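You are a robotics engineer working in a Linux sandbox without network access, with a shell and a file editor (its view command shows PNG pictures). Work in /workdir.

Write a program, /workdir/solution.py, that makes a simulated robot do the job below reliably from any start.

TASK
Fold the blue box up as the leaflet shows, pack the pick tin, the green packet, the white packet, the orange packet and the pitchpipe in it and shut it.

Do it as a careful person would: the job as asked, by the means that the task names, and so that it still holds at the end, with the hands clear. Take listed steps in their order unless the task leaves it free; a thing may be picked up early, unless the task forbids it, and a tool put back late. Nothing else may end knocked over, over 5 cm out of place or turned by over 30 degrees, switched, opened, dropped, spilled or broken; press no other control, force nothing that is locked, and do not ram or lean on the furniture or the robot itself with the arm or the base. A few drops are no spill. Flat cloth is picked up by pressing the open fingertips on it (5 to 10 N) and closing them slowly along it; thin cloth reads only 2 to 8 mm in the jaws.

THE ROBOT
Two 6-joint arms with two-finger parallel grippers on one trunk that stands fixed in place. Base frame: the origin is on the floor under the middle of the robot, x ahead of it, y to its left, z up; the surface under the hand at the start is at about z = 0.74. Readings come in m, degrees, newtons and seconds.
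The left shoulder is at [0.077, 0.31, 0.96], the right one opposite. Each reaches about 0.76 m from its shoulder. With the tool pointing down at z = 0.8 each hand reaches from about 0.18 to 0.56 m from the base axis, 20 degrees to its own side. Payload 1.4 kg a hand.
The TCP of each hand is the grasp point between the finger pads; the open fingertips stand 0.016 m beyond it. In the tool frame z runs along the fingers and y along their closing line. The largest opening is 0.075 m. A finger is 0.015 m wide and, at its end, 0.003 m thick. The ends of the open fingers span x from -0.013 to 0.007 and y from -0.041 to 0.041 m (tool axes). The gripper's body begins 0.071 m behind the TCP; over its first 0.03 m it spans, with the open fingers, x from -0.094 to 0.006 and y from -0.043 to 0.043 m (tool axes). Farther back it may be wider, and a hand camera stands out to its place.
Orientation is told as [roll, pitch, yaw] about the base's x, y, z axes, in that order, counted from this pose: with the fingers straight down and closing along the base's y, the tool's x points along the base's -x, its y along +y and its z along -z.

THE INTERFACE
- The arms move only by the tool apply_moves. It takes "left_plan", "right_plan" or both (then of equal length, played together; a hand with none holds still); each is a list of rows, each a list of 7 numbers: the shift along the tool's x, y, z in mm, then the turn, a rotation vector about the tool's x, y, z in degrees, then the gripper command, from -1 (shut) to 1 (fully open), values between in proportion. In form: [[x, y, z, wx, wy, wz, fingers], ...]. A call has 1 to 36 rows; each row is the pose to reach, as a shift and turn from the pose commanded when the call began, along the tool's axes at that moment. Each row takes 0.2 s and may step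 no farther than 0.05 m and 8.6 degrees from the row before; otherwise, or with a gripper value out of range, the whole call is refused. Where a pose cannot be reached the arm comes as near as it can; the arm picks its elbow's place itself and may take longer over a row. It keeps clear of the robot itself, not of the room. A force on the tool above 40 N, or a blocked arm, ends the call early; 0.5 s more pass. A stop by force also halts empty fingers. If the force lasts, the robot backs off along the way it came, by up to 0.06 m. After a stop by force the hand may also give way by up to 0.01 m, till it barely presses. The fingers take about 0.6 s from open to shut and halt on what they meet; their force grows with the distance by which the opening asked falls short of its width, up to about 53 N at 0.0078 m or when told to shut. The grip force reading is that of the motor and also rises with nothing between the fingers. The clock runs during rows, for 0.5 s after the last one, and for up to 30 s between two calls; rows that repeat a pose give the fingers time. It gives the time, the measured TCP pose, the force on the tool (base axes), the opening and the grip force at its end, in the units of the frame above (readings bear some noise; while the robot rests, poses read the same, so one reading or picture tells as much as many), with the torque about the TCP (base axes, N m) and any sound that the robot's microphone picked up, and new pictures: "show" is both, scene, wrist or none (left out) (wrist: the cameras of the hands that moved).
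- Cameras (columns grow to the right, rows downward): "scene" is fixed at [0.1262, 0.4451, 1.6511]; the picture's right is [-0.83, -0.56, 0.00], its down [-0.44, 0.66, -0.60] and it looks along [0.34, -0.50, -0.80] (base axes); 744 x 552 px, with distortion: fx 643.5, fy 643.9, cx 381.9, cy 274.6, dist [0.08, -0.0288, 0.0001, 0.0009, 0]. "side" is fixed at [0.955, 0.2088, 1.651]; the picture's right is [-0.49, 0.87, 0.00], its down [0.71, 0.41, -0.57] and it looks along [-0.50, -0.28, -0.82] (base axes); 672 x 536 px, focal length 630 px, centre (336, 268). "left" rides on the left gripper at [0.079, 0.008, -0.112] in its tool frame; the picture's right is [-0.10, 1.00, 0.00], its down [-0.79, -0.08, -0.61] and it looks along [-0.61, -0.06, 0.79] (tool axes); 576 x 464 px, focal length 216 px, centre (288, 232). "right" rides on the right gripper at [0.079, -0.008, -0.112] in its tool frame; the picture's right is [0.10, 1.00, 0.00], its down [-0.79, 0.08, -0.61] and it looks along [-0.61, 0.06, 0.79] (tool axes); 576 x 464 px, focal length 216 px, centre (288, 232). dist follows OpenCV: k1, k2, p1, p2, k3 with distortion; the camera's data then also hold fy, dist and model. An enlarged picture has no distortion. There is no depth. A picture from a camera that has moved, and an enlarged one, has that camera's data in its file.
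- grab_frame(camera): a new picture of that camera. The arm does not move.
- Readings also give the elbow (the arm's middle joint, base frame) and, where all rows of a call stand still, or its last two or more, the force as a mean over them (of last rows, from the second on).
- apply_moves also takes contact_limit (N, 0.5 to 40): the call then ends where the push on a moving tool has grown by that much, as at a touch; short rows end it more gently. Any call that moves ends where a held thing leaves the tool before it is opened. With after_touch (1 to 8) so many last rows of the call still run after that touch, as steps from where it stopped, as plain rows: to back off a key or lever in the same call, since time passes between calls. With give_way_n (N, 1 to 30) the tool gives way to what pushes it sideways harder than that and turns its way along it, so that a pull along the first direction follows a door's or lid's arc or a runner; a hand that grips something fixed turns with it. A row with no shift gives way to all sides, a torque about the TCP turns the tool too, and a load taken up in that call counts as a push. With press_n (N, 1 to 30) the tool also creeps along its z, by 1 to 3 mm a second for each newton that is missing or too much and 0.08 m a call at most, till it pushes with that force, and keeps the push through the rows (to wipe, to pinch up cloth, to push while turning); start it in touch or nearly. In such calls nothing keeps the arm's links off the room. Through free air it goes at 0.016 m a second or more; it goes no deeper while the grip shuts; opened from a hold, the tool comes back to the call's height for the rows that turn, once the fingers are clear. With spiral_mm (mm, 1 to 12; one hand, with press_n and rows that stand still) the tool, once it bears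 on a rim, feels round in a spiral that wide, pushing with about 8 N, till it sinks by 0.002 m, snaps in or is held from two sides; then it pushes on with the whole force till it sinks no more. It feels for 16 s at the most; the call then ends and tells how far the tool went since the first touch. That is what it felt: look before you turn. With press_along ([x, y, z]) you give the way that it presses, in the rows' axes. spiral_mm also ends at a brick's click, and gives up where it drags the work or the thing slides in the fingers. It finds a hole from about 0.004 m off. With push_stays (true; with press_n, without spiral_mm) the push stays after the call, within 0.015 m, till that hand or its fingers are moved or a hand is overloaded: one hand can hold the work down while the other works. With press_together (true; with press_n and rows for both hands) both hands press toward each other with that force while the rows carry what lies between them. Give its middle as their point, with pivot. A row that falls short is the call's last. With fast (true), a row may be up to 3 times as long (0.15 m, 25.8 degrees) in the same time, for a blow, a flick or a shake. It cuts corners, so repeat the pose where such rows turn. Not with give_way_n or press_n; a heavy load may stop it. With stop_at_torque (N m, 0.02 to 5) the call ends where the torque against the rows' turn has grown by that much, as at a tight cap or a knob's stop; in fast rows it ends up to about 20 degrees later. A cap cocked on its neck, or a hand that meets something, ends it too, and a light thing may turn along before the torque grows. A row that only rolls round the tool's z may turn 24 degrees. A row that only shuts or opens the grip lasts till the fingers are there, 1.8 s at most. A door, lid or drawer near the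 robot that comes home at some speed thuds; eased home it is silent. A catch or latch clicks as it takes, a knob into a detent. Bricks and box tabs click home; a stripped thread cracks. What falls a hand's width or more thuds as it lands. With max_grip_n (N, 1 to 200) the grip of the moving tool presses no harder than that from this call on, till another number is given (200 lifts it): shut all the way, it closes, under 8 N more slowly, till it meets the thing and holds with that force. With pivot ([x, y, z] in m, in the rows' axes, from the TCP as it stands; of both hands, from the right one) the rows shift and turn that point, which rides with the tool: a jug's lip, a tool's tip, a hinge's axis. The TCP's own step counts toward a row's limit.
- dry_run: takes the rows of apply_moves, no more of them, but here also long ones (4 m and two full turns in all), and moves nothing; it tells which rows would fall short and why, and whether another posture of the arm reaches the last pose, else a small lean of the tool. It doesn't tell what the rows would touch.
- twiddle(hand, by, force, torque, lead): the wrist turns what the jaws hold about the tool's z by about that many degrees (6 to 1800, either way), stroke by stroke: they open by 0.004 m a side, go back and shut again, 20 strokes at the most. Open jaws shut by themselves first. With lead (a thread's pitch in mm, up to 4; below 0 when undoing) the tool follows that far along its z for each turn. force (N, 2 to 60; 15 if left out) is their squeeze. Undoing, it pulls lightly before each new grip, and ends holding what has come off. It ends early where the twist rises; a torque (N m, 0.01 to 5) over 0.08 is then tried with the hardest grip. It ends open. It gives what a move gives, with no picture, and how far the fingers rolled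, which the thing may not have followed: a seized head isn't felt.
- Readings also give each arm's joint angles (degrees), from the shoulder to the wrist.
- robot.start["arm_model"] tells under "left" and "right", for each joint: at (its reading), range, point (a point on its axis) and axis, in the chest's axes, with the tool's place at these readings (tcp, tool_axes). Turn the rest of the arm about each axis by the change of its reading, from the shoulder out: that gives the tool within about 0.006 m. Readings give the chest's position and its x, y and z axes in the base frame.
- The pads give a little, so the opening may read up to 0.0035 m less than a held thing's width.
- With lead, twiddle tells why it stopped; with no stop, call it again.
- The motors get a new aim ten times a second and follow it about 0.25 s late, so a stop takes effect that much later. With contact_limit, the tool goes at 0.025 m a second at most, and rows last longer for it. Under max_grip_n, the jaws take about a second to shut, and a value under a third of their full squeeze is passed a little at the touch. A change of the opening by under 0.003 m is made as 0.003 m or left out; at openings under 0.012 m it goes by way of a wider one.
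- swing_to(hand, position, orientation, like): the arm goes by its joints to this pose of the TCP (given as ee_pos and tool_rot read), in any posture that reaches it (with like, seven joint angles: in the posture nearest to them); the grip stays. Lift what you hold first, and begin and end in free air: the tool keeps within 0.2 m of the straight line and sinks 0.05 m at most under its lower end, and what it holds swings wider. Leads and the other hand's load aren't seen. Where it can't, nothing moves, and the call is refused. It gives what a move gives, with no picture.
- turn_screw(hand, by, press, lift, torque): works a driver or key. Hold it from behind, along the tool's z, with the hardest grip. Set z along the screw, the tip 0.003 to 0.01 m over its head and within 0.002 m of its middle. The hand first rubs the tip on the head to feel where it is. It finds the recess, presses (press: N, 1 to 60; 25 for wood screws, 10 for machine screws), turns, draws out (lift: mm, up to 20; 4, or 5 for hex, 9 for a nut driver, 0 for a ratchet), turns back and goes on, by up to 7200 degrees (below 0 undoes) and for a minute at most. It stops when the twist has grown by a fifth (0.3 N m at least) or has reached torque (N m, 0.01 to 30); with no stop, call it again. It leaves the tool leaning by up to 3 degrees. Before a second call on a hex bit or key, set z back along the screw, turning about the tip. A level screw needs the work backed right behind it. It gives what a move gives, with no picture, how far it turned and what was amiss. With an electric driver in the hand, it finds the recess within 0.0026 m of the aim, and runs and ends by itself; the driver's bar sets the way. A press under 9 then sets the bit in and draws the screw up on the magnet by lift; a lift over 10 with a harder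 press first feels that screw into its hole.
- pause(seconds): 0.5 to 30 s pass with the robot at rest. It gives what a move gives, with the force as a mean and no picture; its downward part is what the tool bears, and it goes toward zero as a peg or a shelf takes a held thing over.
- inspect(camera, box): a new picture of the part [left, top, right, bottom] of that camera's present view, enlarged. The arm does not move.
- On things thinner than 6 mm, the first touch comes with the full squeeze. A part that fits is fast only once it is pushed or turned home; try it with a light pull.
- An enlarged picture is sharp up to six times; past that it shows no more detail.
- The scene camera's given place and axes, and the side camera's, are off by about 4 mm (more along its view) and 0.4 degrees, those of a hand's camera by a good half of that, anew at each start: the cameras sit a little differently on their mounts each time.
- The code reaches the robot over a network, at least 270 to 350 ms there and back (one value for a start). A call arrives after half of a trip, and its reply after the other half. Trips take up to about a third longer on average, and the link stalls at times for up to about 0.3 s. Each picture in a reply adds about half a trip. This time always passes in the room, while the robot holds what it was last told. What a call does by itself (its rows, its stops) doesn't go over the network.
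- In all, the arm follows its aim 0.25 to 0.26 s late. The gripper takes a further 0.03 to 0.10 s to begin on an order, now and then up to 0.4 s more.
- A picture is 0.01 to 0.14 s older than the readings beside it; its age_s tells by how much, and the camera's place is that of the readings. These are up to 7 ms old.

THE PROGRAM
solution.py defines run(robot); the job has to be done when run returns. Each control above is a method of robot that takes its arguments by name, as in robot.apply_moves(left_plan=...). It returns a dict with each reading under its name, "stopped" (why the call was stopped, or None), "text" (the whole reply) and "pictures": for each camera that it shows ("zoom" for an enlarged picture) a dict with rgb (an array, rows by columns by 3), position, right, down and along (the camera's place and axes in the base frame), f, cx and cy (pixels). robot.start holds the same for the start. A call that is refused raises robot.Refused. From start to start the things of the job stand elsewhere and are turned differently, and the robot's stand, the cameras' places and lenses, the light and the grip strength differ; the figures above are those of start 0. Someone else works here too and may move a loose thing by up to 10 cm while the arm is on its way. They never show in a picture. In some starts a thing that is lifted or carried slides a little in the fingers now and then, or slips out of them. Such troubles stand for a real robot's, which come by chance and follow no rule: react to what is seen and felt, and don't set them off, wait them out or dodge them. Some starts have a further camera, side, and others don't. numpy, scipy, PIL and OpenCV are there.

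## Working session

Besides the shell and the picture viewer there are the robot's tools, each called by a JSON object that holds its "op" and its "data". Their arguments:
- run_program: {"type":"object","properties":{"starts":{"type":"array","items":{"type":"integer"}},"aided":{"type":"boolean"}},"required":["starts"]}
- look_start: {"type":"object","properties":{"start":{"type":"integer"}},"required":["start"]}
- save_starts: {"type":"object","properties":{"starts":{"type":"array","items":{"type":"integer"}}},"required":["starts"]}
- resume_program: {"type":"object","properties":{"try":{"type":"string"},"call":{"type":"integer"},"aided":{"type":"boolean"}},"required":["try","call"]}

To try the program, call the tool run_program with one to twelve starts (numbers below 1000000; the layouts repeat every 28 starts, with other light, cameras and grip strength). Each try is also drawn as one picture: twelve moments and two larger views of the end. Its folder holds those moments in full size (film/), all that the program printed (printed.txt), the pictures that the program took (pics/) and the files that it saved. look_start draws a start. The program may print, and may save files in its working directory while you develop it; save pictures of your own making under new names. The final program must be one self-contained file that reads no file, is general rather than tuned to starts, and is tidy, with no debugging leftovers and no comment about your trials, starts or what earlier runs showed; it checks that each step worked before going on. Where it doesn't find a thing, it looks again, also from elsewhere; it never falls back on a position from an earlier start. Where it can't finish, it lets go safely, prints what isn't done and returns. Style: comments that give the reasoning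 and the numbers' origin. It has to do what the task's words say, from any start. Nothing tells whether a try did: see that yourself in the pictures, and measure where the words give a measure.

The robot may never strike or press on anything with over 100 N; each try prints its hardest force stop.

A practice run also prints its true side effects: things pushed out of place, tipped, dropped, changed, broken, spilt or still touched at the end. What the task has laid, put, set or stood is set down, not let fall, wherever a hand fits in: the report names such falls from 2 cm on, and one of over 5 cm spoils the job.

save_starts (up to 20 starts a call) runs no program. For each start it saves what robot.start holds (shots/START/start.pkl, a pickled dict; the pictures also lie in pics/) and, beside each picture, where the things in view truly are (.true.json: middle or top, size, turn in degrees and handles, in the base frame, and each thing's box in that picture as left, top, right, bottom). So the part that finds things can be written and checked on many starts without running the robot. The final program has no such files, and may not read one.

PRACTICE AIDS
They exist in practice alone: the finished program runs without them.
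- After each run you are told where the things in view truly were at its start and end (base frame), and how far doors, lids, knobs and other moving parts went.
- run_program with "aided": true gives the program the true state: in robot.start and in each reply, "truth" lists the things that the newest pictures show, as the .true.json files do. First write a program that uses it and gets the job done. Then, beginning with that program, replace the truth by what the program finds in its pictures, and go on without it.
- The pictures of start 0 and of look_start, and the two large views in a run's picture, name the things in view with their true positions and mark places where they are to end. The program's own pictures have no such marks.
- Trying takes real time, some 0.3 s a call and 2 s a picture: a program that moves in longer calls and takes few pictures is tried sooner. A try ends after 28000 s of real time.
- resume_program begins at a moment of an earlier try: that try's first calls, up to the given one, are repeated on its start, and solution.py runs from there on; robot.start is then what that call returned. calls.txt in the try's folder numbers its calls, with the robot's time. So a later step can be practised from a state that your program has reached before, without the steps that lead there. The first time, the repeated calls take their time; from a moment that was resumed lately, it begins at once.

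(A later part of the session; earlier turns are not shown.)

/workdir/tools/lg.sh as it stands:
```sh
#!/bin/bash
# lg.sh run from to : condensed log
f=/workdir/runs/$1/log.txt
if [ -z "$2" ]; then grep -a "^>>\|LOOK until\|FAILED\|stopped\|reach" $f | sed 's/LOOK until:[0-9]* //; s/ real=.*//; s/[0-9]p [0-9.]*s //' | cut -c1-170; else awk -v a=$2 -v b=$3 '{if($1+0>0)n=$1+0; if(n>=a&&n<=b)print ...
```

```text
truly, at the start (base frame, m): blue box middle [0.402, -0.088, 0.741], turned -98.0 degrees; pick tin middle [0.36, 0.115, 0.748], turned 93.0 degrees; blue box inside top [0.404, -0.088, 0.743], turned -98.0 degrees; green packet middle [0.685, 0.144, 0.749], turned -45.0 degrees; white packet middle [0.577, 0.072, 0.748], turned 19.0 degrees; orange packet middle [0.712, -0.263, 0.75], turned 178.0 degrees; pitchpipe middle [0.501, -0.411, 0.748], turned -85.0 degrees; sponge middle [0.402, 0.625, 0.866]; hand brush middle [0.405, 0.335, 0.889], turned -88.0 degrees; sanding block middle [0.485, 0.625, 0.865], turned -84.0 degrees; maple blank middle [0.574, 0.52, 0.862], turned -90.0 degrees; blue box right front ear middle [0.291, -0.184, 0.741], turned to -0.0 degrees (shut 90.0, open 0.0); blue box right side middle [0.388, -0.197, 0.741], turned to 0.0 degrees (shut 90.0, open 0.0); blue box front wall middle [0.308, -0.075, 0.741], turned to -0.0 degrees (shut 90.0, open 0.0); blue box wall top middle [0.281, -0.071, 0.741], turned to -0.0 degrees (shut 90.0, open 0.0); blue box inner wall middle [0.255, -0.068, 0.741], turned to -0.0 degrees (shut 90.0, open 0.0)
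truly, at the end (base frame, m): blue box inside top [0.359, -0.103, 0.743], turned -89.0 degrees; hand brush middle [0.405, 0.335, 0.889], turned -88.0 degrees; blue box right lid wing middle [0.364, -0.184, 0.771], turned to 93.3 degrees (shut 90.0, open 0.0); blue box right side middle [0.36, -0.19, 0.765], turned to 89.4 degrees (shut 90.0, open 0.0); blue box wall top middle [0.289, -0.104, 0.788], turned to 91.6 degrees (shut 90.0, open 0.0); blue box lid middle [0.365, -0.103, 0.788], turned to 92.7 degrees (shut 90.0, open 0.0); blue box lid flap middle [0.297, -0.104, 0.769], turned to 86.9 degrees (shut 90.0, open 0.0); blue box front wall middle [0.286, -0.105, 0.765], turned to 89.4 degrees (shut 90.0, open 0.0); blue box inner wall middle [0.293, -0.104, 0.765], turned to 87.5 degrees (shut 90.0, open 0.0); sponge middle [0.402, 0.625, 0.866]; blue box back wall middle [0.43, -0.101, 0.765], turned to 87.3 degrees (shut 90.0, open 0.0); sanding block middle [0.485, 0.625, 0.865], turned -84.0 degrees; blue box left lid wing middle [0.36, -0.022, 0.771], turned to 93.7 degrees (shut 90.0, open 0.0); blue box left side middle [0.356, -0.016, 0.765], turned to 89.4 degrees (shut 90.0, open 0.0); maple blank middle [0.574, 0.52, 0.862], turned -90.0 degrees
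truly, parts that move: blue box right front ear turns from 90 (shut) to 0 (open) degrees: -0 at the start, -32.1 to 156.5 on the way, 89.6 at the end; blue box right side turns from 90 (shut) to 0 (open) degrees: 0 at the start, 0 to 147.8 on the way, 89.4 at the end; blue box front wall turns from 90 (shut) to 0 (open) degrees: -0 at the start, -0 to 90.5 on the way, 89.4 at the end; blue box wall top turns from 90 (shut) to 0 (open) degrees: -0 at the start, -0 to 94.1 on the way, 91.6 at the end; blue box inner wall turns from 90 (shut) to 0 (open) degrees: -0 at the start, -0 to 108.9 on the way, 87.5 at the end; blue box right back ear turns from 90 (shut) to 0 (open) degrees: 0 at the start, -32 to 159.7 on the way, 89.4 at the end; blue box back wall turns from 90 (shut) to 0 (open) degrees: -0 at the start, -0.2 to 87.3 on the way, 87.3 at the end; blue box left front ear turns from 90 (shut) to 0 (open) degrees: -0 at the start, -28.7 to 157.4 on the way, 89.6 at the end
done

start 45: the program ran to its end; ended at 647 s after 351 calls; force stops 0; side effects: none; picture: runs/089_start45/film.png
truly, at the start (base frame, m): blue box middle [0.435, -0.084, 0.741], turned -82.0 degrees; pick tin middle [0.457, 0.165, 0.748], turned -126.0 degrees; blue box inside top [0.436, -0.083, 0.743], turned -82.0 degrees; green packet middle [0.301, 0.125, 0.749], turned -119.0 degrees; white packet middle [0.607, 0.122, 0.748], turned 132.0 degrees; orange packet middle [0.522, -0.279, 0.75], turned 145.0 degrees; pitchpipe middle [0.382, -0.339, 0.748], turned 66.0 degrees; hand brush middle [0.355, 0.385, 0.889], turned -88.0 degrees; sponge middle [0.352, 0.675, 0.866]; blue box wall top middle [0.314, -0.101, 0.741], turned to -0.0 degrees (shut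 90.0, open 0.0); blue box inner wall middle [0.288, -0.105, 0.741], turned to 0.0 degrees (shut 90.0, open 0.0); blue box front wall middle [0.34, -0.098, 0.741], turned to -0.0 degrees (shut 90.0, open 0.0); blue box right front ear middle [0.354, -0.207, 0.741], turned to -0.0 degrees (shut 90.0, open 0.0); maple blank middle [0.524, 0.57, 0.862], turned -90.0 degrees; sanding block middle [0.435, 0.675, 0.865], turned -84.0 degrees; blue box right side middle [0.451, -0.193, 0.741], turned to 0.0 degrees (shut 90.0, open 0.0)
truly, at the end (base frame, m): blue box middle [0.365, -0.083, 0.741], turned -95.0 degrees; pick tin middle [0.408, -0.049, 0.751], turned 89.0 degrees; blue box inside top [0.367, -0.084, 0.743], turned -95.0 degrees; green packet middle [0.301, 0.125, 0.749], turned -119.0 degrees; white packet middle [0.623, 0.145, 0.748], turned 133.0 degrees; orange packet middle [0.522, -0.32, 0.75], turned 151.0 degrees; pitchpipe middle [0.382, -0.339, 0.748], turned 66.0 degrees; blue box left back ear middle [0.438, -0.029, 0.765], turned to 91.0 degrees (shut 90.0, open 0.0); blue box wall top middle [0.297, -0.078, 0.789], turned to 90.2 degrees (shut 90.0, open 0.0); blue box left side middle [0.372, 0.003, 0.765], turned to 89.2 degrees (shut 90.0, open 0.0); blue box right back ear middle [0.428, -0.149, 0.765], turned to 89.9 degrees (shut 90.0, open 0.0); blue box back wall middle [0.46, -0.091, 0.747], turned to 13.2 degrees (shut 90.0, open 0.0); blue box inner wall middle [0.301, -0.078, 0.765], turned to 88.9 degrees (shut 90.0, open 0.0); blue box front wall middle [0.294, -0.078, 0.765], turned to 89.4 degrees (shut 90.0, open 0.0); blue box right side middle [0.358, -0.17, 0.765], turned to 89.8 degrees (shut 90.0, open 0.0); blue box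 left front ear middle [0.302, -0.02, 0.765], turned to 89.6 degrees (shut 90.0, open 0.0)
truly, parts that move: blue box wall top turns from 90 (shut) to 0 (open) degrees: -0 at the start, -0 to 96.4 on the way, 90.2 at the end; blue box inner wall turns from 90 (shut) to 0 (open) degrees: 0 at the start, 0 to 109.3 on the way, 88.9 at the end; blue box front wall turns from 90 (shut) to 0 (open) degrees: -0 at the start, -0 to 90.6 on the way, 89.4 at the end; blue box right front ear turns from 90 (shut) to 0 (open) degrees: -0 at the start, -29.1 to 157.5 on the way, 89.6 at the end; blue box right side turns from 90 (shut) to 0 (open) degrees: 0 at the start, 0 to 147.1 on the way, 89.8 at the end; blue box left side turns from 90 (shut) to 0 (open) degrees: 0 at the start, 0 to 147 on the way, 89.2 at the end; blue box left front ear turns from 90 (shut) to 0 (open) degrees: -0 at the start, -28.4 to 161.3 on the way, 89.6 at the end; blue box left back ear turns from 90 (shut) to 0 (open) degrees: 0 at the start, -28.3 to 162.2 on the way, 91 at the end
NOT DONE pack: could not pack all five things

start 46: the program ran to its end; ended at 48 s after 34 calls; force stops 0; side effects: none; picture: runs/089_start46/film.png
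truly, at the start (base frame, m): blue box middle [0.426, -0.065, 0.741], turned -126.0 degrees; pick tin middle [0.342, 0.171, 0.748], turned -163.0 degrees; blue box inside top [0.428, -0.066, 0.743], turned -126.0 degrees; green packet middle [0.486, 0.168, 0.749], turned -6.0 degrees; white packet middle [0.607, 0.096, 0.748], turned 68.0 degrees; orange packet middle [0.31, -0.222, 0.75], turned 9.0 degrees; pitchpipe middle [0.471, -0.353, 0.748], turned 143.0 degrees; blue box inner wall middle [0.306, 0.021, 0.741], turned to 0.0 degrees (shut 90.0, open 0.0); blue box wall top middle [0.327, 0.006, 0.741], turned to -0.0 degrees (shut 90.0, open 0.0); blue box right front ear middle [0.283, -0.098, 0.741], turned to -0.0 degrees (shut 90.0, open 0.0); blue box left front ear middle [0.411, 0.081, 0.741], turned to -0.0 degrees (shut 90.0, open 0.0); blue box right side middle [0.362, -0.155, 0.741], turned to 0.0 degrees (shut 90.0, open 0.0); blue box front wall middle [0.349, -0.01, 0.741], turned to -0.0 degrees (shut 90.0, open 0.0); hand brush middle [0.405, 0.385, 0.889], turned -88.0 degrees; blue box right back ear middle [0.44, -0.21, 0.741], turned to 0.0 degrees (shut 90.0, open 0.0); blue box left side middle [0.49, 0.025, 0.741], turned to 0.0 degrees (shut 90.0, open 0.0)
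truly, at the end (base frame, m): blue box middle [0.426, -0.065, 0.741], turned -126.0 degrees; pick tin middle [0.342, 0.171, 0.748], turned -163.0 degrees; blue box inside top [0.428, -0.066, 0.743], turned -126.0 degrees; green packet middle [0.486, 0.168, 0.749], turned -6.0 degrees; white packet middle [0.607, 0.096, 0.748], turned 68.0 degrees; orange packet middle [0.31, -0.222, 0.75], turned 9.0 degrees; pitchpipe middle [0.471, -0.353, 0.748], turned 143.0 degrees; blue box left side middle [0.49, 0.025, 0.741], turned to 0.0 degrees (shut 90.0, open 0.0); blue box left front ear middle [0.411, 0.081, 0.741], turned to -0.0 degrees (shut 90.0, open 0.0); blue box front wall middle [0.349, -0.01, 0.741], turned to -0.0 degrees (shut 90.0, open 0.0); blue box wall top middle [0.327, 0.006, 0.741], turned to -0.0 degrees (shut 90.0, open 0.0); blue box inner wall middle [0.306, 0.021, 0.741], turned to 0.0 degrees (shut 90.0, open 0.0); blue box left back ear middle [0.567, -0.031, 0.741], turned to 0.0 degrees (shut 90.0, open 0.0); blue box back wall middle [0.504, -0.12, 0.741], turned to -0.0 degrees (shut 90.0, open 0.0); blue box right side middle [0.362, -0.155, 0.741], turned to 0.0 degrees (shut 90.0, open 0.0); blue box right front ear middle [0.283, -0.098, 0.741], turned to -0.0 degrees (shut 90.0, open 0.0)
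truly, parts that move: blue box inner wall turns from 90 (shut) to 0 (open) degrees: 0 at the start, 0 to 0 on the way, 0 at the end; blue box wall top turns from 90 (shut) to 0 (open) degrees: -0 at the start, -0 to -0 on the way, -0 at the end; blue box right front ear turns from 90 (shut) to 0 (open) degrees: -0 at the start, -0 to -0 on the way, -0 at the end; blue box left front ear turns from 90 (shut) to 0 (open) degrees: -0 at the start, -0 to -0 on the way, -0 at the end; blue box right side turns from 90 (shut) to 0 (open) degrees: 0 at the start, 0 to 0 on the way, 0 at the end; blue box front wall turns from 90 (shut) to 0 (open) degrees: -0 at the start, -0 to -0 on the way, -0 at the end; blue box right back ear turns from 90 (shut) to 0 (open) degrees: 0 at the start, 0 to 0 on the way, 0 at the end; blue box left side turns from 90 (shut) to 0 (open) degrees: 0 at the start, 0 to 0 on the way, 0 at the end
NOT DONE survey: the box is not to be seen as it should be

start 47: the program ran to its end; ended at 746 s after 385 calls; force stops 0; side effects: none; picture: runs/089_start47/film.png
truly, at the start (base frame, m): blue box middle [0.404, -0.093, 0.741], turned -68.0 degrees; pick tin middle [0.606, 0.155, 0.748], turned -66.0 degrees; blue box inside top [0.406, -0.092, 0.743], turned -68.0 degrees; green packet middle [0.423, 0.157, 0.749], turned 107.0 degrees; white packet middle [0.526, 0.176, 0.748], turned -154.0 degrees; orange packet middle [0.447, -0.359, 0.75], turned -178.0 degrees; pitchpipe middle [0.549, -0.357, 0.748], turned -147.0 degrees; hand brush middle [0.405, 0.385, 0.889], turned -88.0 degrees; blue box inner wall middle [0.267, -0.15, 0.741], turned to -0.0 degrees (shut 90.0, open 0.0); blue box wall top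 middle [0.291, -0.139, 0.741], turned to -0.0 degrees (shut 90.0, open 0.0); blue box front wall middle [0.316, -0.129, 0.741], turned to -0.0 degrees (shut 90.0, open 0.0); blue box right front ear middle [0.356, -0.232, 0.741], turned to -0.0 degrees (shut 90.0, open 0.0); sponge middle [0.402, 0.675, 0.866]; blue box left front ear middle [0.272, -0.028, 0.741], turned to -0.0 degrees (shut 90.0, open 0.0); blue box right side middle [0.446, -0.195, 0.741], turned to 0.0 degrees (shut 90.0, open 0.0); blue box left side middle [0.362, 0.009, 0.741], turned to 0.0 degrees (shut 90.0, open 0.0)
truly, at the end (base frame, m): blue box middle [0.337, -0.083, 0.741], turned -92.0 degrees; pick tin middle [0.375, -0.047, 0.751], turned -92.0 degrees; blue box inside top [0.339, -0.083, 0.743], turned -92.0 degrees; white packet middle [0.315, -0.081, 0.751], turned 176.0 degrees; orange packet middle [0.311, -0.128, 0.753], turned 175.0 degrees; pitchpipe middle [0.371, -0.123, 0.751], turned -148.0 degrees; hand brush middle [0.405, 0.385, 0.889], turned -88.0 degrees; blue box right lid wing middle [0.339, -0.165, 0.771], turned to 90.9 degrees (shut 90.0, open 0.0); blue box right side middle [0.335, -0.17, 0.765], turned to 89.5 degrees (shut 90.0, open 0.0); blue box right front ear middle [0.267, -0.138, 0.765], turned to 89.6 degrees (shut 90.0, open 0.0); blue box wall top middle [0.269, -0.081, 0.788], turned to 90.7 degrees (shut 90.0, open 0.0); blue box lid middle [0.344, -0.083, 0.789], turned to 92.5 degrees (shut 90.0, open 0.0); blue box lid flap middle [0.277, -0.081, 0.77], turned to 87.0 degrees (shut 90.0, open 0.0); blue box front wall middle [0.265, -0.081, 0.765], turned to 89.4 degrees (shut 90.0, open 0.0); blue box inner wall middle [0.273, -0.081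, 0.765], turned to 88.4 degrees (shut 90.0, open 0.0); blue box right back ear middle [0.404, -0.145, 0.765], turned to 89.7 degrees (shut 90.0, open 0.0)
truly, parts that move: blue box inner wall turns from 90 (shut) to 0 (open) degrees: -0 at the start, -0 to 110.8 on the way, 88.4 at the end; blue box wall top turns from 90 (shut) to 0 (open) degrees: -0 at the start, -0 to 96.4 on the way, 90.7 at the end; blue box front wall turns from 90 (shut) to 0 (open) degrees: -0 at the start, -0 to 90.5 on the way, 89.4 at the end; blue box right front ear turns from 90 (shut) to 0 (open) degrees: -0 at the start, -33.2 to 157.3 on the way, 89.6 at the end; blue box left front ear turns from 90 (shut) to 0 (open) degrees: -0 at the start, -30.8 to 160.3 on the way, 89.6 at the end; blue box right side turns from 90 (shut) to 0 (open) degrees: 0 at the start, -0.1 to 148.1 on the way, 89.5 at the end; blue box left side turns from 90 (shut) to 0 (open) degrees: 0 at the start, -0.1 to 147.5 on the way, 89.2 at the end; blue box left back ear turns from 90 (shut) to 0 (open) degrees: 0 at the start, -30.8 to 160.7 on the way, 89.4 at the end
done

start 51: the program ran to its end; ended at 1012 s after 669 calls; force stops 6, the hardest at 40 N; side effects: none; picture: runs/089_start51/film.png
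truly, at the start (base frame, m): blue box middle [0.413, -0.06, 0.741], turned -109.0 degrees; pick tin middle [0.7, 0.147, 0.748], turned 178.0 degrees; blue box inside top [0.415, -0.06, 0.743], turned -109.0 degrees; green packet middle [0.54, 0.172, 0.749], turned 122.0 degrees; white packet middle [0.452, 0.138, 0.748], turned 118.0 degrees; orange packet middle [0.579, -0.355, 0.75], turned 67.0 degrees; pitchpipe middle [0.399, -0.309, 0.748], turned 180.0 degrees; blue box right side middle [0.378, -0.164, 0.741], turned to 0.0 degrees (shut 90.0, open 0.0); hand brush middle [0.455, 0.385, 0.889], turned -88.0 degrees; blue box right front ear middle [0.285, -0.133, 0.741], turned to -0.0 degrees (shut 90.0, open 0.0); blue box right back ear middle [0.467, -0.194, 0.741], turned to 0.0 degrees (shut 90.0, open 0.0); blue box front wall middle [0.323, -0.029, 0.741], turned to -0.0 degrees (shut 90.0, open 0.0); blue box wall top middle [0.297, -0.02, 0.741], turned to -0.0 degrees (shut 90.0, open 0.0); blue box back wall middle [0.503, -0.09, 0.741], turned to -0.0 degrees (shut 90.0, open 0.0); blue box inner wall middle [0.272, -0.012, 0.741], turned to -0.0 degrees (shut 90.0, open 0.0); blue box right lid wing middle [0.559, -0.215, 0.741], turned to 0.0 degrees (shut 90.0, open 0.0)
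truly, at the end (base frame, m): blue box middle [0.357, -0.094, 0.741], turned -95.0 degrees; pick tin middle [0.4, -0.059, 0.751], turned 86.0 degrees; blue box inside top [0.359, -0.094, 0.743], turned -95.0 degrees; green packet middle [0.338, -0.044, 0.752], turned 175.0 degrees; white packet middle [0.334, -0.096, 0.751], turned 175.0 degrees; orange packet middle [0.461, -0.239, 0.75], turned -179.0 degrees; pitchpipe middle [0.399, -0.309, 0.748], turned 180.0 degrees; blue box right lid wing middle [0.533, -0.191, 0.781], turned to 88.3 degrees (shut 90.0, open 0.0); blue box right back ear middle [0.42, -0.159, 0.765], turned to 89.5 degrees (shut 90.0, open 0.0); blue box right side middle [0.35, -0.18, 0.765], turned to 89.5 degrees (shut 90.0, open 0.0); blue box lid middle [0.54, -0.109, 0.763], turned to -0.6 degrees (shut 90.0, open 0.0); hand brush middle [0.455, 0.385, 0.889], turned -88.0 degrees; blue box back wall middle [0.452, -0.102, 0.746], turned to 11.3 degrees (shut 90.0, open 0.0); blue box lid flap middle [0.614, -0.115, 0.792], turned to 50.8 degrees (shut 90.0, open 0.0); blue box left back ear middle [0.431, -0.039, 0.765], turned to 88.0 degrees (shut 90.0, open 0.0); blue box wall top middle [0.289, -0.088, 0.788], turned to 90.8 degrees (shut 90.0, open 0.0)
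truly, parts that move: blue box right side turns from 90 (shut) to 0 (open) degrees: 0 at the start, 0 to 147.5 on the way, 89.5 at the end; blue box right front ear turns from 90 (shut) to 0 (open) degrees: -0 at the start, -30.7 to 156.5 on the way, 89.6 at the end; blue box right back ear turns from 90 (shut) to 0 (open) degrees: 0 at the start, -30.6 to 159.5 on the way, 89.5 at the end; blue box front wall turns from 90 (shut) to 0 (open) degrees: -0 at the start, -0 to 90.6 on the way, 89.4 at the end; blue box wall top turns from 90 (shut) to 0 (open) degrees: -0 at the start, -0 to 96.1 on the way, 90.8 at the end; blue box back wall turns from 90 (shut) to 0 (open) degrees: -0 at the start, -0.2 to 86.3 on the way, 11.3 at the end; blue box inner wall turns from 90 (shut) to 0 (open) degrees: -0 at the start, -0 to 111.4 on the way, 88.3 at the end; blue box right lid wing turns from 90 (shut) to 0 (open) degrees: 0 at the start, 0 to 155.7 on the way, 88.3 at the end
NOT DONE pack: could not pack all five things

start 52: the program ran to its end; ended at 765 s after 409 calls; force stops 0; side effects: none; picture: runs/089_start52/film.png
truly, at the start (base frame, m): blue box middle [0.385, -0.049, 0.741], turned -83.0 degrees; pick tin middle [0.514, 0.207, 0.748], turned 131.0 degrees; blue box inside top [0.387, -0.049, 0.743], turned -83.0 degrees; green packet middle [0.415, 0.208, 0.749], turned 96.0 degrees; white packet middle [0.314, 0.179, 0.748], turned 144.0 degrees; orange packet middle [0.517, -0.249, 0.75], turned -96.0 degrees; pitchpipe middle [0.591, -0.302, 0.748], turned 107.0 degrees; hand brush middle [0.405, 0.385, 0.889], turned -88.0 degrees; blue box right side middle [0.398, -0.158, 0.741], turned to 0.0 degrees (shut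 90.0, open 0.0); blue box right front ear middle [0.301, -0.17, 0.741], turned to -0.0 degrees (shut 90.0, open 0.0); blue box left side middle [0.372, 0.061, 0.741], turned to 0.0 degrees (shut 90.0, open 0.0); blue box front wall middle [0.29, -0.06, 0.741], turned to -0.0 degrees (shut 90.0, open 0.0); blue box wall top middle [0.264, -0.064, 0.741], turned to -0.0 degrees (shut 90.0, open 0.0); blue box right back ear middle [0.492, -0.147, 0.741], turned to 0.0 degrees (shut 90.0, open 0.0); blue box inner wall middle [0.237, -0.067, 0.741], turned to -0.0 degrees (shut 90.0, open 0.0); blue box left front ear middle [0.275, 0.049, 0.741], turned to -0.0 degrees (shut 90.0, open 0.0)
truly, at the end (base frame, m): blue box middle [0.336, -0.088, 0.741], turned -92.0 degrees; pick tin middle [0.377, -0.054, 0.751], turned 88.0 degrees; blue box inside top [0.337, -0.088, 0.743], turned -92.0 degrees; green packet middle [0.315, -0.038, 0.752], turned -2.0 degrees; white packet middle [0.315, -0.086, 0.751], turned 178.0 degrees; orange packet middle [0.31, -0.135, 0.753], turned -3.0 degrees; pitchpipe middle [0.37, -0.127, 0.751], turned 106.0 degrees; hand brush middle [0.405, 0.385, 0.889], turned -88.0 degrees; blue box right lid wing middle [0.337, -0.17, 0.77], turned to 89.8 degrees (shut 90.0, open 0.0); blue box right side middle [0.332, -0.175, 0.765], turned to 89.7 degrees (shut 90.0, open 0.0); blue box right front ear middle [0.265, -0.143, 0.765], turned to 89.6 degrees (shut 90.0, open 0.0); blue box wall top middle [0.267, -0.085, 0.788], turned to 92.7 degrees (shut 90.0, open 0.0); blue box lid middle [0.343, -0.088, 0.788], turned to 93.4 degrees (shut 90.0, open 0.0); blue box lid flap middle [0.276, -0.086, 0.768], turned to 86.2 degrees (shut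 90.0, open 0.0); blue box front wall middle [0.264, -0.085, 0.765], turned to 89.4 degrees (shut 90.0, open 0.0); blue box inner wall middle [0.271, -0.085, 0.765], turned to 86.5 degrees (shut 90.0, open 0.0)
truly, parts that move: blue box right side turns from 90 (shut) to 0 (open) degrees: 0 at the start, 0 to 150.2 on the way, 89.7 at the end; blue box right front ear turns from 90 (shut) to 0 (open) degrees: -0 at the start, -41.7 to 154.9 on the way, 89.6 at the end; blue box left side turns from 90 (shut) to 0 (open) degrees: 0 at the start, -0.2 to 147.8 on the way, 89.5 at the end; blue box front wall turns from 90 (shut) to 0 (open) degrees: -0 at the start, -0 to 90.6 on the way, 89.4 at the end; blue box wall top turns from 90 (shut) to 0 (open) degrees: -0 at the start, -0 to 95.4 on the way, 92.7 at the end; blue box right back ear turns from 90 (shut) to 0 (open) degrees: 0 at the start, -41.6 to 160.7 on the way, 89.9 at the end; blue box inner wall turns from 90 (shut) to 0 (open) degrees: -0 at the start, -0 to 109.6 on the way, 86.5 at the end; blue box left front ear turns from 90 (shut) to 0 (open) degrees: -0 at the start, -31.8 to 158.1 on the way, 89.6 at the end
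done

start 53: the program ran to its end; ended at 940 s after 472 calls; force stops 0; side effects: none; picture: runs/089_start53/film.png
truly, at the start (base frame, m): blue box middle [0.388, -0.14, 0.741], turned -70.0 degrees; pick tin middle [0.54, 0.153, 0.748], turned 110.0 degrees; blue box inside top [0.39, -0.14, 0.743], turned -70.0 degrees; green packet middle [0.622, 0.075, 0.749], turned -95.0 degrees; white packet middle [0.395, 0.075, 0.748], turned 52.0 degrees; orange packet middle [0.486, -0.364, 0.75], turned 164.0 degrees; pitchpipe middle [0.328, -0.418, 0.748], turned -157.0 degrees; hand brush middle [0.405, 0.335, 0.889], turned -88.0 degrees; blue box right front ear middle [0.333, -0.277, 0.741], turned to -0.0 degrees (shut 90.0, open 0.0); blue box right side middle [0.425, -0.244, 0.741], turned to 0.0 degrees (shut 90.0, open 0.0); sponge middle [0.402, 0.625, 0.866]; blue box front wall middle [0.299, -0.172, 0.741], turned to -0.0 degrees (shut 90.0, open 0.0); blue box wall top middle [0.273, -0.181, 0.741], turned to -0.0 degrees (shut 90.0, open 0.0); blue box inner wall middle [0.248, -0.19, 0.741], turned to -0.0 degrees (shut 90.0, open 0.0); blue box right back ear middle [0.514, -0.212, 0.741], turned to 0.0 degrees (shut 90.0, open 0.0); sanding block middle [0.485, 0.625, 0.865], turned -84.0 degrees
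truly, at the end (base frame, m): blue box middle [0.355, -0.112, 0.741], turned -92.0 degrees; pick tin middle [0.398, -0.078, 0.751], turned 89.0 degrees; blue box inside top [0.357, -0.113, 0.743], turned -92.0 degrees; green packet middle [0.338, -0.061, 0.752], turned 178.0 degrees; white packet middle [0.335, -0.11, 0.751], turned -3.0 degrees; orange packet middle [0.33, -0.16, 0.753], turned 178.0 degrees; pitchpipe middle [0.392, -0.154, 0.751], turned -159.0 degrees; blue box lid flap middle [0.408, -0.114, 0.92], turned to 32.5 degrees (shut 90.0, open 0.0); blue box left front ear middle [0.289, -0.053, 0.765], turned to 89.6 degrees (shut 90.0, open 0.0); blue box wall top middle [0.287, -0.11, 0.788], turned to 91.9 degrees (shut 90.0, open 0.0); blue box left lid wing middle [0.424, -0.035, 0.841], turned to 97.1 degrees (shut 90.0, open 0.0); blue box left side middle [0.358, -0.026, 0.765], turned to 89.4 degrees (shut 90.0, open 0.0); blue box right lid wing middle [0.418, -0.196, 0.841], turned to 91.5 degrees (shut 90.0, open 0.0); blue box lid middle [0.439, -0.115, 0.843], turned to 53.7 degrees (shut 90.0, open 0.0); blue box right front ear middle [0.285, -0.167, 0.765], turned to 89.6 degrees (shut 90.0, open 0.0); blue box front wall middle [0.283, -0.11, 0.765], turned to 89.4 degrees (shut 90.0, open 0.0)
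truly, parts that move: blue box right front ear turns from 90 (shut) to 0 (open) degrees: -0 at the start, -32.2 to 155.1 on the way, 89.6 at the end; blue box right side turns from 90 (shut) to 0 (open) degrees: 0 at the start, -0.1 to 147.8 on the way, 89.7 at the end; blue box front wall turns from 90 (shut) to 0 (open) degrees: -0 at the start, -0 to 90.5 on the way, 89.4 at the end; blue box wall top turns from 90 (shut) to 0 (open) degrees: -0 at the start, -0 to 96.7 on the way, 91.9 at the end; blue box inner wall turns from 90 (shut) to 0 (open) degrees: -0 at the start, -0 to 109.9 on the way, 87.2 at the end; blue box right back ear turns from 90 (shut) to 0 (open) degrees: 0 at the start, -32.1 to 161.6 on the way, 90.1 at the end; blue box left side turns from 90 (shut) to 0 (open) degrees: 0 at the start, -0.1 to 147.4 on the way, 89.4 at the end; blue box left front ear turns from 90 (shut) to 0 (open) degrees: -0 at the start, -30.3 to 159.6 on the way, 89.6 at the end
NOT DONE shut: could not shut the lid

start 54: the program ran to its end; ended at 846 s after 451 calls; force stops 0; side effects: hand brush tipped; hand brush on the floor; hand brush was pushed out of place; hand brush was dropped, not set down; picture: runs/089_start54/film.png
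truly, at the start (base frame, m): blue box middle [0.417, -0.083, 0.741], turned -106.0 degrees; pick tin middle [0.369, 0.148, 0.748], turned -105.0 degrees; blue box inside top [0.418, -0.083, 0.743], turned -106.0 degrees; green packet middle [0.535, 0.084, 0.749], turned 154.0 degrees; white packet middle [0.668, 0.121, 0.748], turned 71.0 degrees; orange packet middle [0.514, -0.405, 0.75], turned -177.0 degrees; pitchpipe middle [0.604, -0.322, 0.748], turned 39.0 degrees; hand brush middle [0.455, 0.335, 0.889], turned -88.0 degrees; blue box right front ear middle [0.292, -0.161, 0.741], turned to -0.0 degrees (shut 90.0, open 0.0); sponge middle [0.452, 0.625, 0.866]; blue box right side middle [0.386, -0.189, 0.741], turned to 0.0 degrees (shut 90.0, open 0.0); blue box front wall middle [0.325, -0.056, 0.741], turned to -0.0 degrees (shut 90.0, open 0.0); blue box wall top middle [0.299, -0.049, 0.741], turned to -0.0 degrees (shut 90.0, open 0.0); blue box inner wall middle [0.274, -0.041, 0.741], turned to -0.0 degrees (shut 90.0, open 0.0); blue box right back ear middle [0.477, -0.215, 0.741], turned to 0.0 degrees (shut 90.0, open 0.0); blue box back wall middle [0.508, -0.11, 0.741], turned to -0.0 degrees (shut 90.0, open 0.0)
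truly, at the end (base frame, m): blue box middle [0.36, -0.119, 0.741], turned -91.0 degrees; pick tin middle [0.399, -0.082, 0.751], turned -91.0 degrees; blue box inside top [0.362, -0.119, 0.743], turned -91.0 degrees; green packet middle [0.339, -0.068, 0.752], turned 180.0 degrees; white packet middle [0.34, -0.111, 0.751], turned 178.0 degrees; orange packet middle [0.333, -0.168, 0.753], turned 177.0 degrees; pitchpipe middle [0.391, -0.163, 0.751], turned 35.0 degrees; blue box right front ear middle [0.291, -0.176, 0.765], turned to 89.6 degrees (shut 90.0, open 0.0); blue box wall top middle [0.292, -0.118, 0.788], turned to 91.6 degrees (shut 90.0, open 0.0); blue box right lid wing middle [0.364, -0.201, 0.77], turned to 90.6 degrees (shut 90.0, open 0.0); blue box right side middle [0.359, -0.206, 0.765], turned to 89.4 degrees (shut 90.0, open 0.0); blue box lid middle [0.367, -0.119, 0.787], turned to 93.5 degrees (shut 90.0, open 0.0); blue box lid flap middle [0.3, -0.118, 0.767], turned to 86.1 degrees (shut 90.0, open 0.0); blue box front wall middle [0.288, -0.118, 0.765], turned to 89.4 degrees (shut 90.0, open 0.0); blue box inner wall middle [0.295, -0.118, 0.765], turned to 87.5 degrees (shut 90.0, open 0.0); blue box right back ear middle [0.428, -0.18, 0.765], turned to 89.4 degrees (shut 90.0, open 0.0)
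truly, parts that move: blue box right front ear turns from 90 (shut) to 0 (open) degrees: -0 at the start, -28.5 to 155.6 on the way, 89.6 at the end; blue box right side turns from 90 (shut) to 0 (open) degrees: 0 at the start, -1.7 to 147 on the way, 89.4 at the end; blue box front wall turns from 90 (shut) to 0 (open) degrees: -0 at the start, -0 to 90.5 on the way, 89.4 at the end; blue box wall top turns from 90 (shut) to 0 (open) degrees: -0 at the start, -0 to 95.6 on the way, 91.6 at the end; blue box inner wall turns from 90 (shut) to 0 (open) degrees: -0 at the start, -0 to 110.5 on the way, 87.5 at the end; blue box right back ear turns from 90 (shut) to 0 (open) degrees: 0 at the start, -28.5 to 160.7 on the way, 89.4 at the end; blue box back wall turns from 90 (shut) to 0 (open) degrees: -0 at the start, -0.1 to 90.5 on the way, 87.4 at the end; blue box left front ear turns from 90 (shut) to 0 (open) degrees: -0 at the start, -35.6 to 160.1 on the way, 89.6 at the end
done

start 55: the program ran to its end; ended at 874 s after 471 calls; force stops 0; side effects: order nut was dropped, not set down; white packet was let fall 5 cm into its place; picture: runs/089_start55/film.png
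truly, at the start (base frame, m): blue box middle [0.339, -0.17, 0.741], turned -110.0 degrees; pick tin middle [0.481, 0.092, 0.748], turned -95.0 degrees; blue box inside top [0.341, -0.17, 0.743], turned -110.0 degrees; green packet middle [0.257, 0.094, 0.749], turned -136.0 degrees; white packet middle [0.392, 0.116, 0.748], turned -97.0 degrees; orange packet middle [0.252, -0.343, 0.75], turned 56.0 degrees; pitchpipe middle [0.489, -0.418, 0.748], turned 145.0 degrees; blue box left front ear middle [0.286, -0.033, 0.741], turned to -0.0 degrees (shut 90.0, open 0.0); blue box left side middle [0.377, -0.067, 0.741], turned to 0.0 degrees (shut 90.0, open 0.0); blue box right back ear middle [0.389, -0.306, 0.741], turned to 0.0 degrees (shut 90.0, open 0.0); blue box right side middle [0.301, -0.273, 0.741], turned to 0.0 degrees (shut 90.0, open 0.0); blue box wall top middle [0.224, -0.127, 0.741], turned to -0.0 degrees (shut 90.0, open 0.0); blue box front wall middle [0.25, -0.137, 0.741], turned to -0.0 degrees (shut 90.0, open 0.0); blue box inner wall middle [0.2, -0.118, 0.741], turned to -0.0 degrees (shut 90.0, open 0.0); hand brush middle [0.355, 0.285, 0.889], turned -88.0 degrees; blue box right lid wing middle [0.481, -0.329, 0.741], turned to 0.0 degrees (shut 90.0, open 0.0)
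truly, at the end (base frame, m): blue box middle [0.342, -0.15, 0.741], turned -92.0 degrees; blue box inside top [0.344, -0.15, 0.743], turned -92.0 degrees; green packet middle [0.323, -0.1, 0.752], turned 179.0 degrees; orange packet middle [0.311, -0.196, 0.753], turned -1.0 degrees; hand brush middle [0.355, 0.285, 0.889], turned -88.0 degrees; sponge middle [0.352, 0.575, 0.866]; blue box wall top middle [0.274, -0.148, 0.788], turned to 93.1 degrees (shut 90.0, open 0.0); blue box right front ear middle [0.272, -0.206, 0.765], turned to 89.6 degrees (shut 90.0, open 0.0); blue box right lid wing middle [0.344, -0.233, 0.769], turned to 88.9 degrees (shut 90.0, open 0.0); blue box right side middle [0.34, -0.237, 0.765], turned to 89.6 degrees (shut 90.0, open 0.0); blue box lid middle [0.349, -0.15, 0.787], turned to 93.7 degrees (shut 90.0, open 0.0); sanding block middle [0.435, 0.575, 0.865], turned -84.0 degrees; blue box lid flap middle [0.282, -0.148, 0.767], turned to 85.9 degrees (shut 90.0, open 0.0); blue box front wall middle [0.271, -0.148, 0.765], turned to 89.4 degrees (shut 90.0, open 0.0); blue box inner wall middle [0.278, -0.148, 0.765], turned to 86.0 degrees (shut 90.0, open 0.0); blue box right back ear middle [0.409, -0.212, 0.765], turned to 89.4 degrees (shut 90.0, open 0.0)
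truly, parts that move: blue box left front ear turns from 90 (shut) to 0 (open) degrees: -0 at the start, -34.4 to 158.8 on the way, 89.6 at the end; blue box left side turns from 90 (shut) to 0 (open) degrees: 0 at the start, -0.1 to 148.4 on the way, 89.6 at the end; blue box right back ear turns from 90 (shut) to 0 (open) degrees: 0 at the start, -27.9 to 164.7 on the way, 89.4 at the end; blue box right side turns from 90 (shut) to 0 (open) degrees: 0 at the start, -0.1 to 146.8 on the way, 89.6 at the end; blue box wall top turns from 90 (shut) to 0 (open) degrees: -0 at the start, -0 to 95 on the way, 93.1 at the end; blue box front wall turns from 90 (shut) to 0 (open) degrees: -0 at the start, -0 to 90.5 on the way, 89.4 at the end; blue box inner wall turns from 90 (shut) to 0 (open) degrees: -0 at the start, -0 to 103.4 on the way, 86 at the end; blue box right lid wing turns from 90 (shut) to 0 (open) degrees: 0 at the start, 0 to 157 on the way, 88.9 at the end
done
```

```bash
cd /workdir; cat tools/l3.sh; cat tools/l2.sh; wc -l src/*.py; for n in 29 53; do echo == $n; tools/l3.sh 089_start$n | tail -25 | cut -c1-200; done
```

```text
#!/bin/bash
# l3.sh run: one line per step: calls, then the main events
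python3 - $1 <<'P'
import sys,re,collections
ev=[];last=None
for l in open(f'/workdir/runs/{sys.argv[1]}/log.txt',errors='ignore'):
    w=l.split()
    if not w: continue
    if l.startswith('>> END'): print(f'{w[2]}@{w[4]}:',' '.join(ev)[:330]); ev=[]
    elif l.startswith('>> Could'): ev.append('!'+re.search(r'\((.{0,28})',l)[1].split(')')[0]+'!')
    elif l.startswith('>> NOT') or l.startswith('>> CRASH'): print(' '.join(ev)[:400],l.strip()[:70]); ev=[]
    elif l.startswith('>> '):
        if 'RESYNC' not in l: ev.append('{'+l[3:30].strip()+'}')
    elif 'LOOK until' in l: ev.append('['+','.join(x for x in w[7:] if re.match(r'[a-z]+:',x) and not x.startswith(('top','inner:9','inner:10')))+']' if 'FAILED' not in l else '[FAILED]'); last=None
    elif len(w)>1 and w[1].split(':')[0] in('prise','sweep','drag','tow','lift_front','lock_front','press_wall','roll_tray','fork_flap','swing_lid','tuck_flap','press_lid','carry'):
        k=w[1].split(':')[0]
        if k!=last: ev.append(k)
        last=k
    elif 'LOOK settle' in l: last=None
    if 'click' in l: ev.append('CLICK')
if ev: print(' '.join(ev)[:400])
P
#!/bin/bash
# l2.sh run from to [width]: compact log without travel looks
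/workdir/tools/lg.sh $1 $2 $3 260 | grep -av "^[0-9]* let_go\|^[0-9]* rise:\|LOOK [^u]" | sed -E 's/the commanded pose.*//; s/\(the readings.*//; s/stopped in row/ST/; s/the force on the tool passed its limit//; s/^([0-9]+) [a-z_]*:([0-9]+)/\1:\2/; s/LOOK until:[0-9]+ [0-9]+p [0-9.]+s/L/; s/ real=.*//' | cut -c1-${4:-170}
   167 src/10_geom.py
   155 src/20_box.py
   474 src/30_vision.py
   271 src/40_hands.py
   460 src/50_place.py
   496 src/60_job.py
   118 src/90_dev.py
  2141 total
== 29
survey@28: 
lay_out@77: carry drag drag []
raise_sides@131: prise [ls:15(14)] sweep [ls:83(84),lfe:-11(-11),lbe:-12(-11)] prise [rs:10(11)] sweep [rs:83(83),rfe:-11(-11),rbe:-12(-11)]
turn_ears@195: [ls:79(78),lfe:91(91)] [ls:83(84),lbe:93(93)] [rs:79(80),rfe:89(90)] [rs:83(84),rbe:92(91)]
build_front@219: lift_front lock_front CLICK [front:88(91),ls:88(89),rs:89(88)]
crease_back@232: roll_tray [floor:0(0),back:37(37)]
fold_flap@250: fork_flap [back:8(8),flap:44(44)]
fold_wings@306: sweep [lw:0(0)] sweep [lw:49(48)] sweep [ls:83(89),lw:95(95)] sweep [ls:82(89),rw:89(90)]
pack@429: carry [] carry [] carry [] carry [] carry [] carry []
swing_lid tuck_flap press_lid [back:52(51),lid:52(54),flap:30(-1)] swing_lid !the lid has not come along! [back:52(51),lid:54(54),flap:38(39),rfe:79(90)] swing_lid !the lid has not come along! [back:5
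== 53
survey@30: {NOSIDE}
lay_out@85: carry drag drag []
raise_sides@132: prise [ls:15(14)] sweep [ls:84(84),lfe:-13(-13),lbe:-14(-13)] prise [rs:11(12)] sweep [rs:84(84),rfe:-14(-14),rbe:-15(-14)]
turn_ears@188: [ls:79(78),lfe:90(91)] [ls:84(85),lbe:93(93)] [rs:80(81),rfe:88(88)] [rs:85(85),rbe:93(92)]
build_front@211: lift_front lock_front CLICK [front:89(90),ls:89(89),rs:89(88)]
crease_back@222: roll_tray [floor:0(0),back:34(33)]
fold_flap@237: fork_flap [back:6(33),flap:45(45)]
fold_wings@277: sweep [lw:13(13)] sweep [lw:97(97)] sweep [rw:92(92)]
pack@372: carry [] carry [] carry [] carry [] carry [] carry []
swing_lid tuck_flap press_lid [back:52(51),lid:52(53),flap:27(26)] swing_lid !the lid has not come along! [back:52(51),lid:53(53),flap:32(33)] swing_lid !the lid has not come along! [back:53(51),lid:5
```

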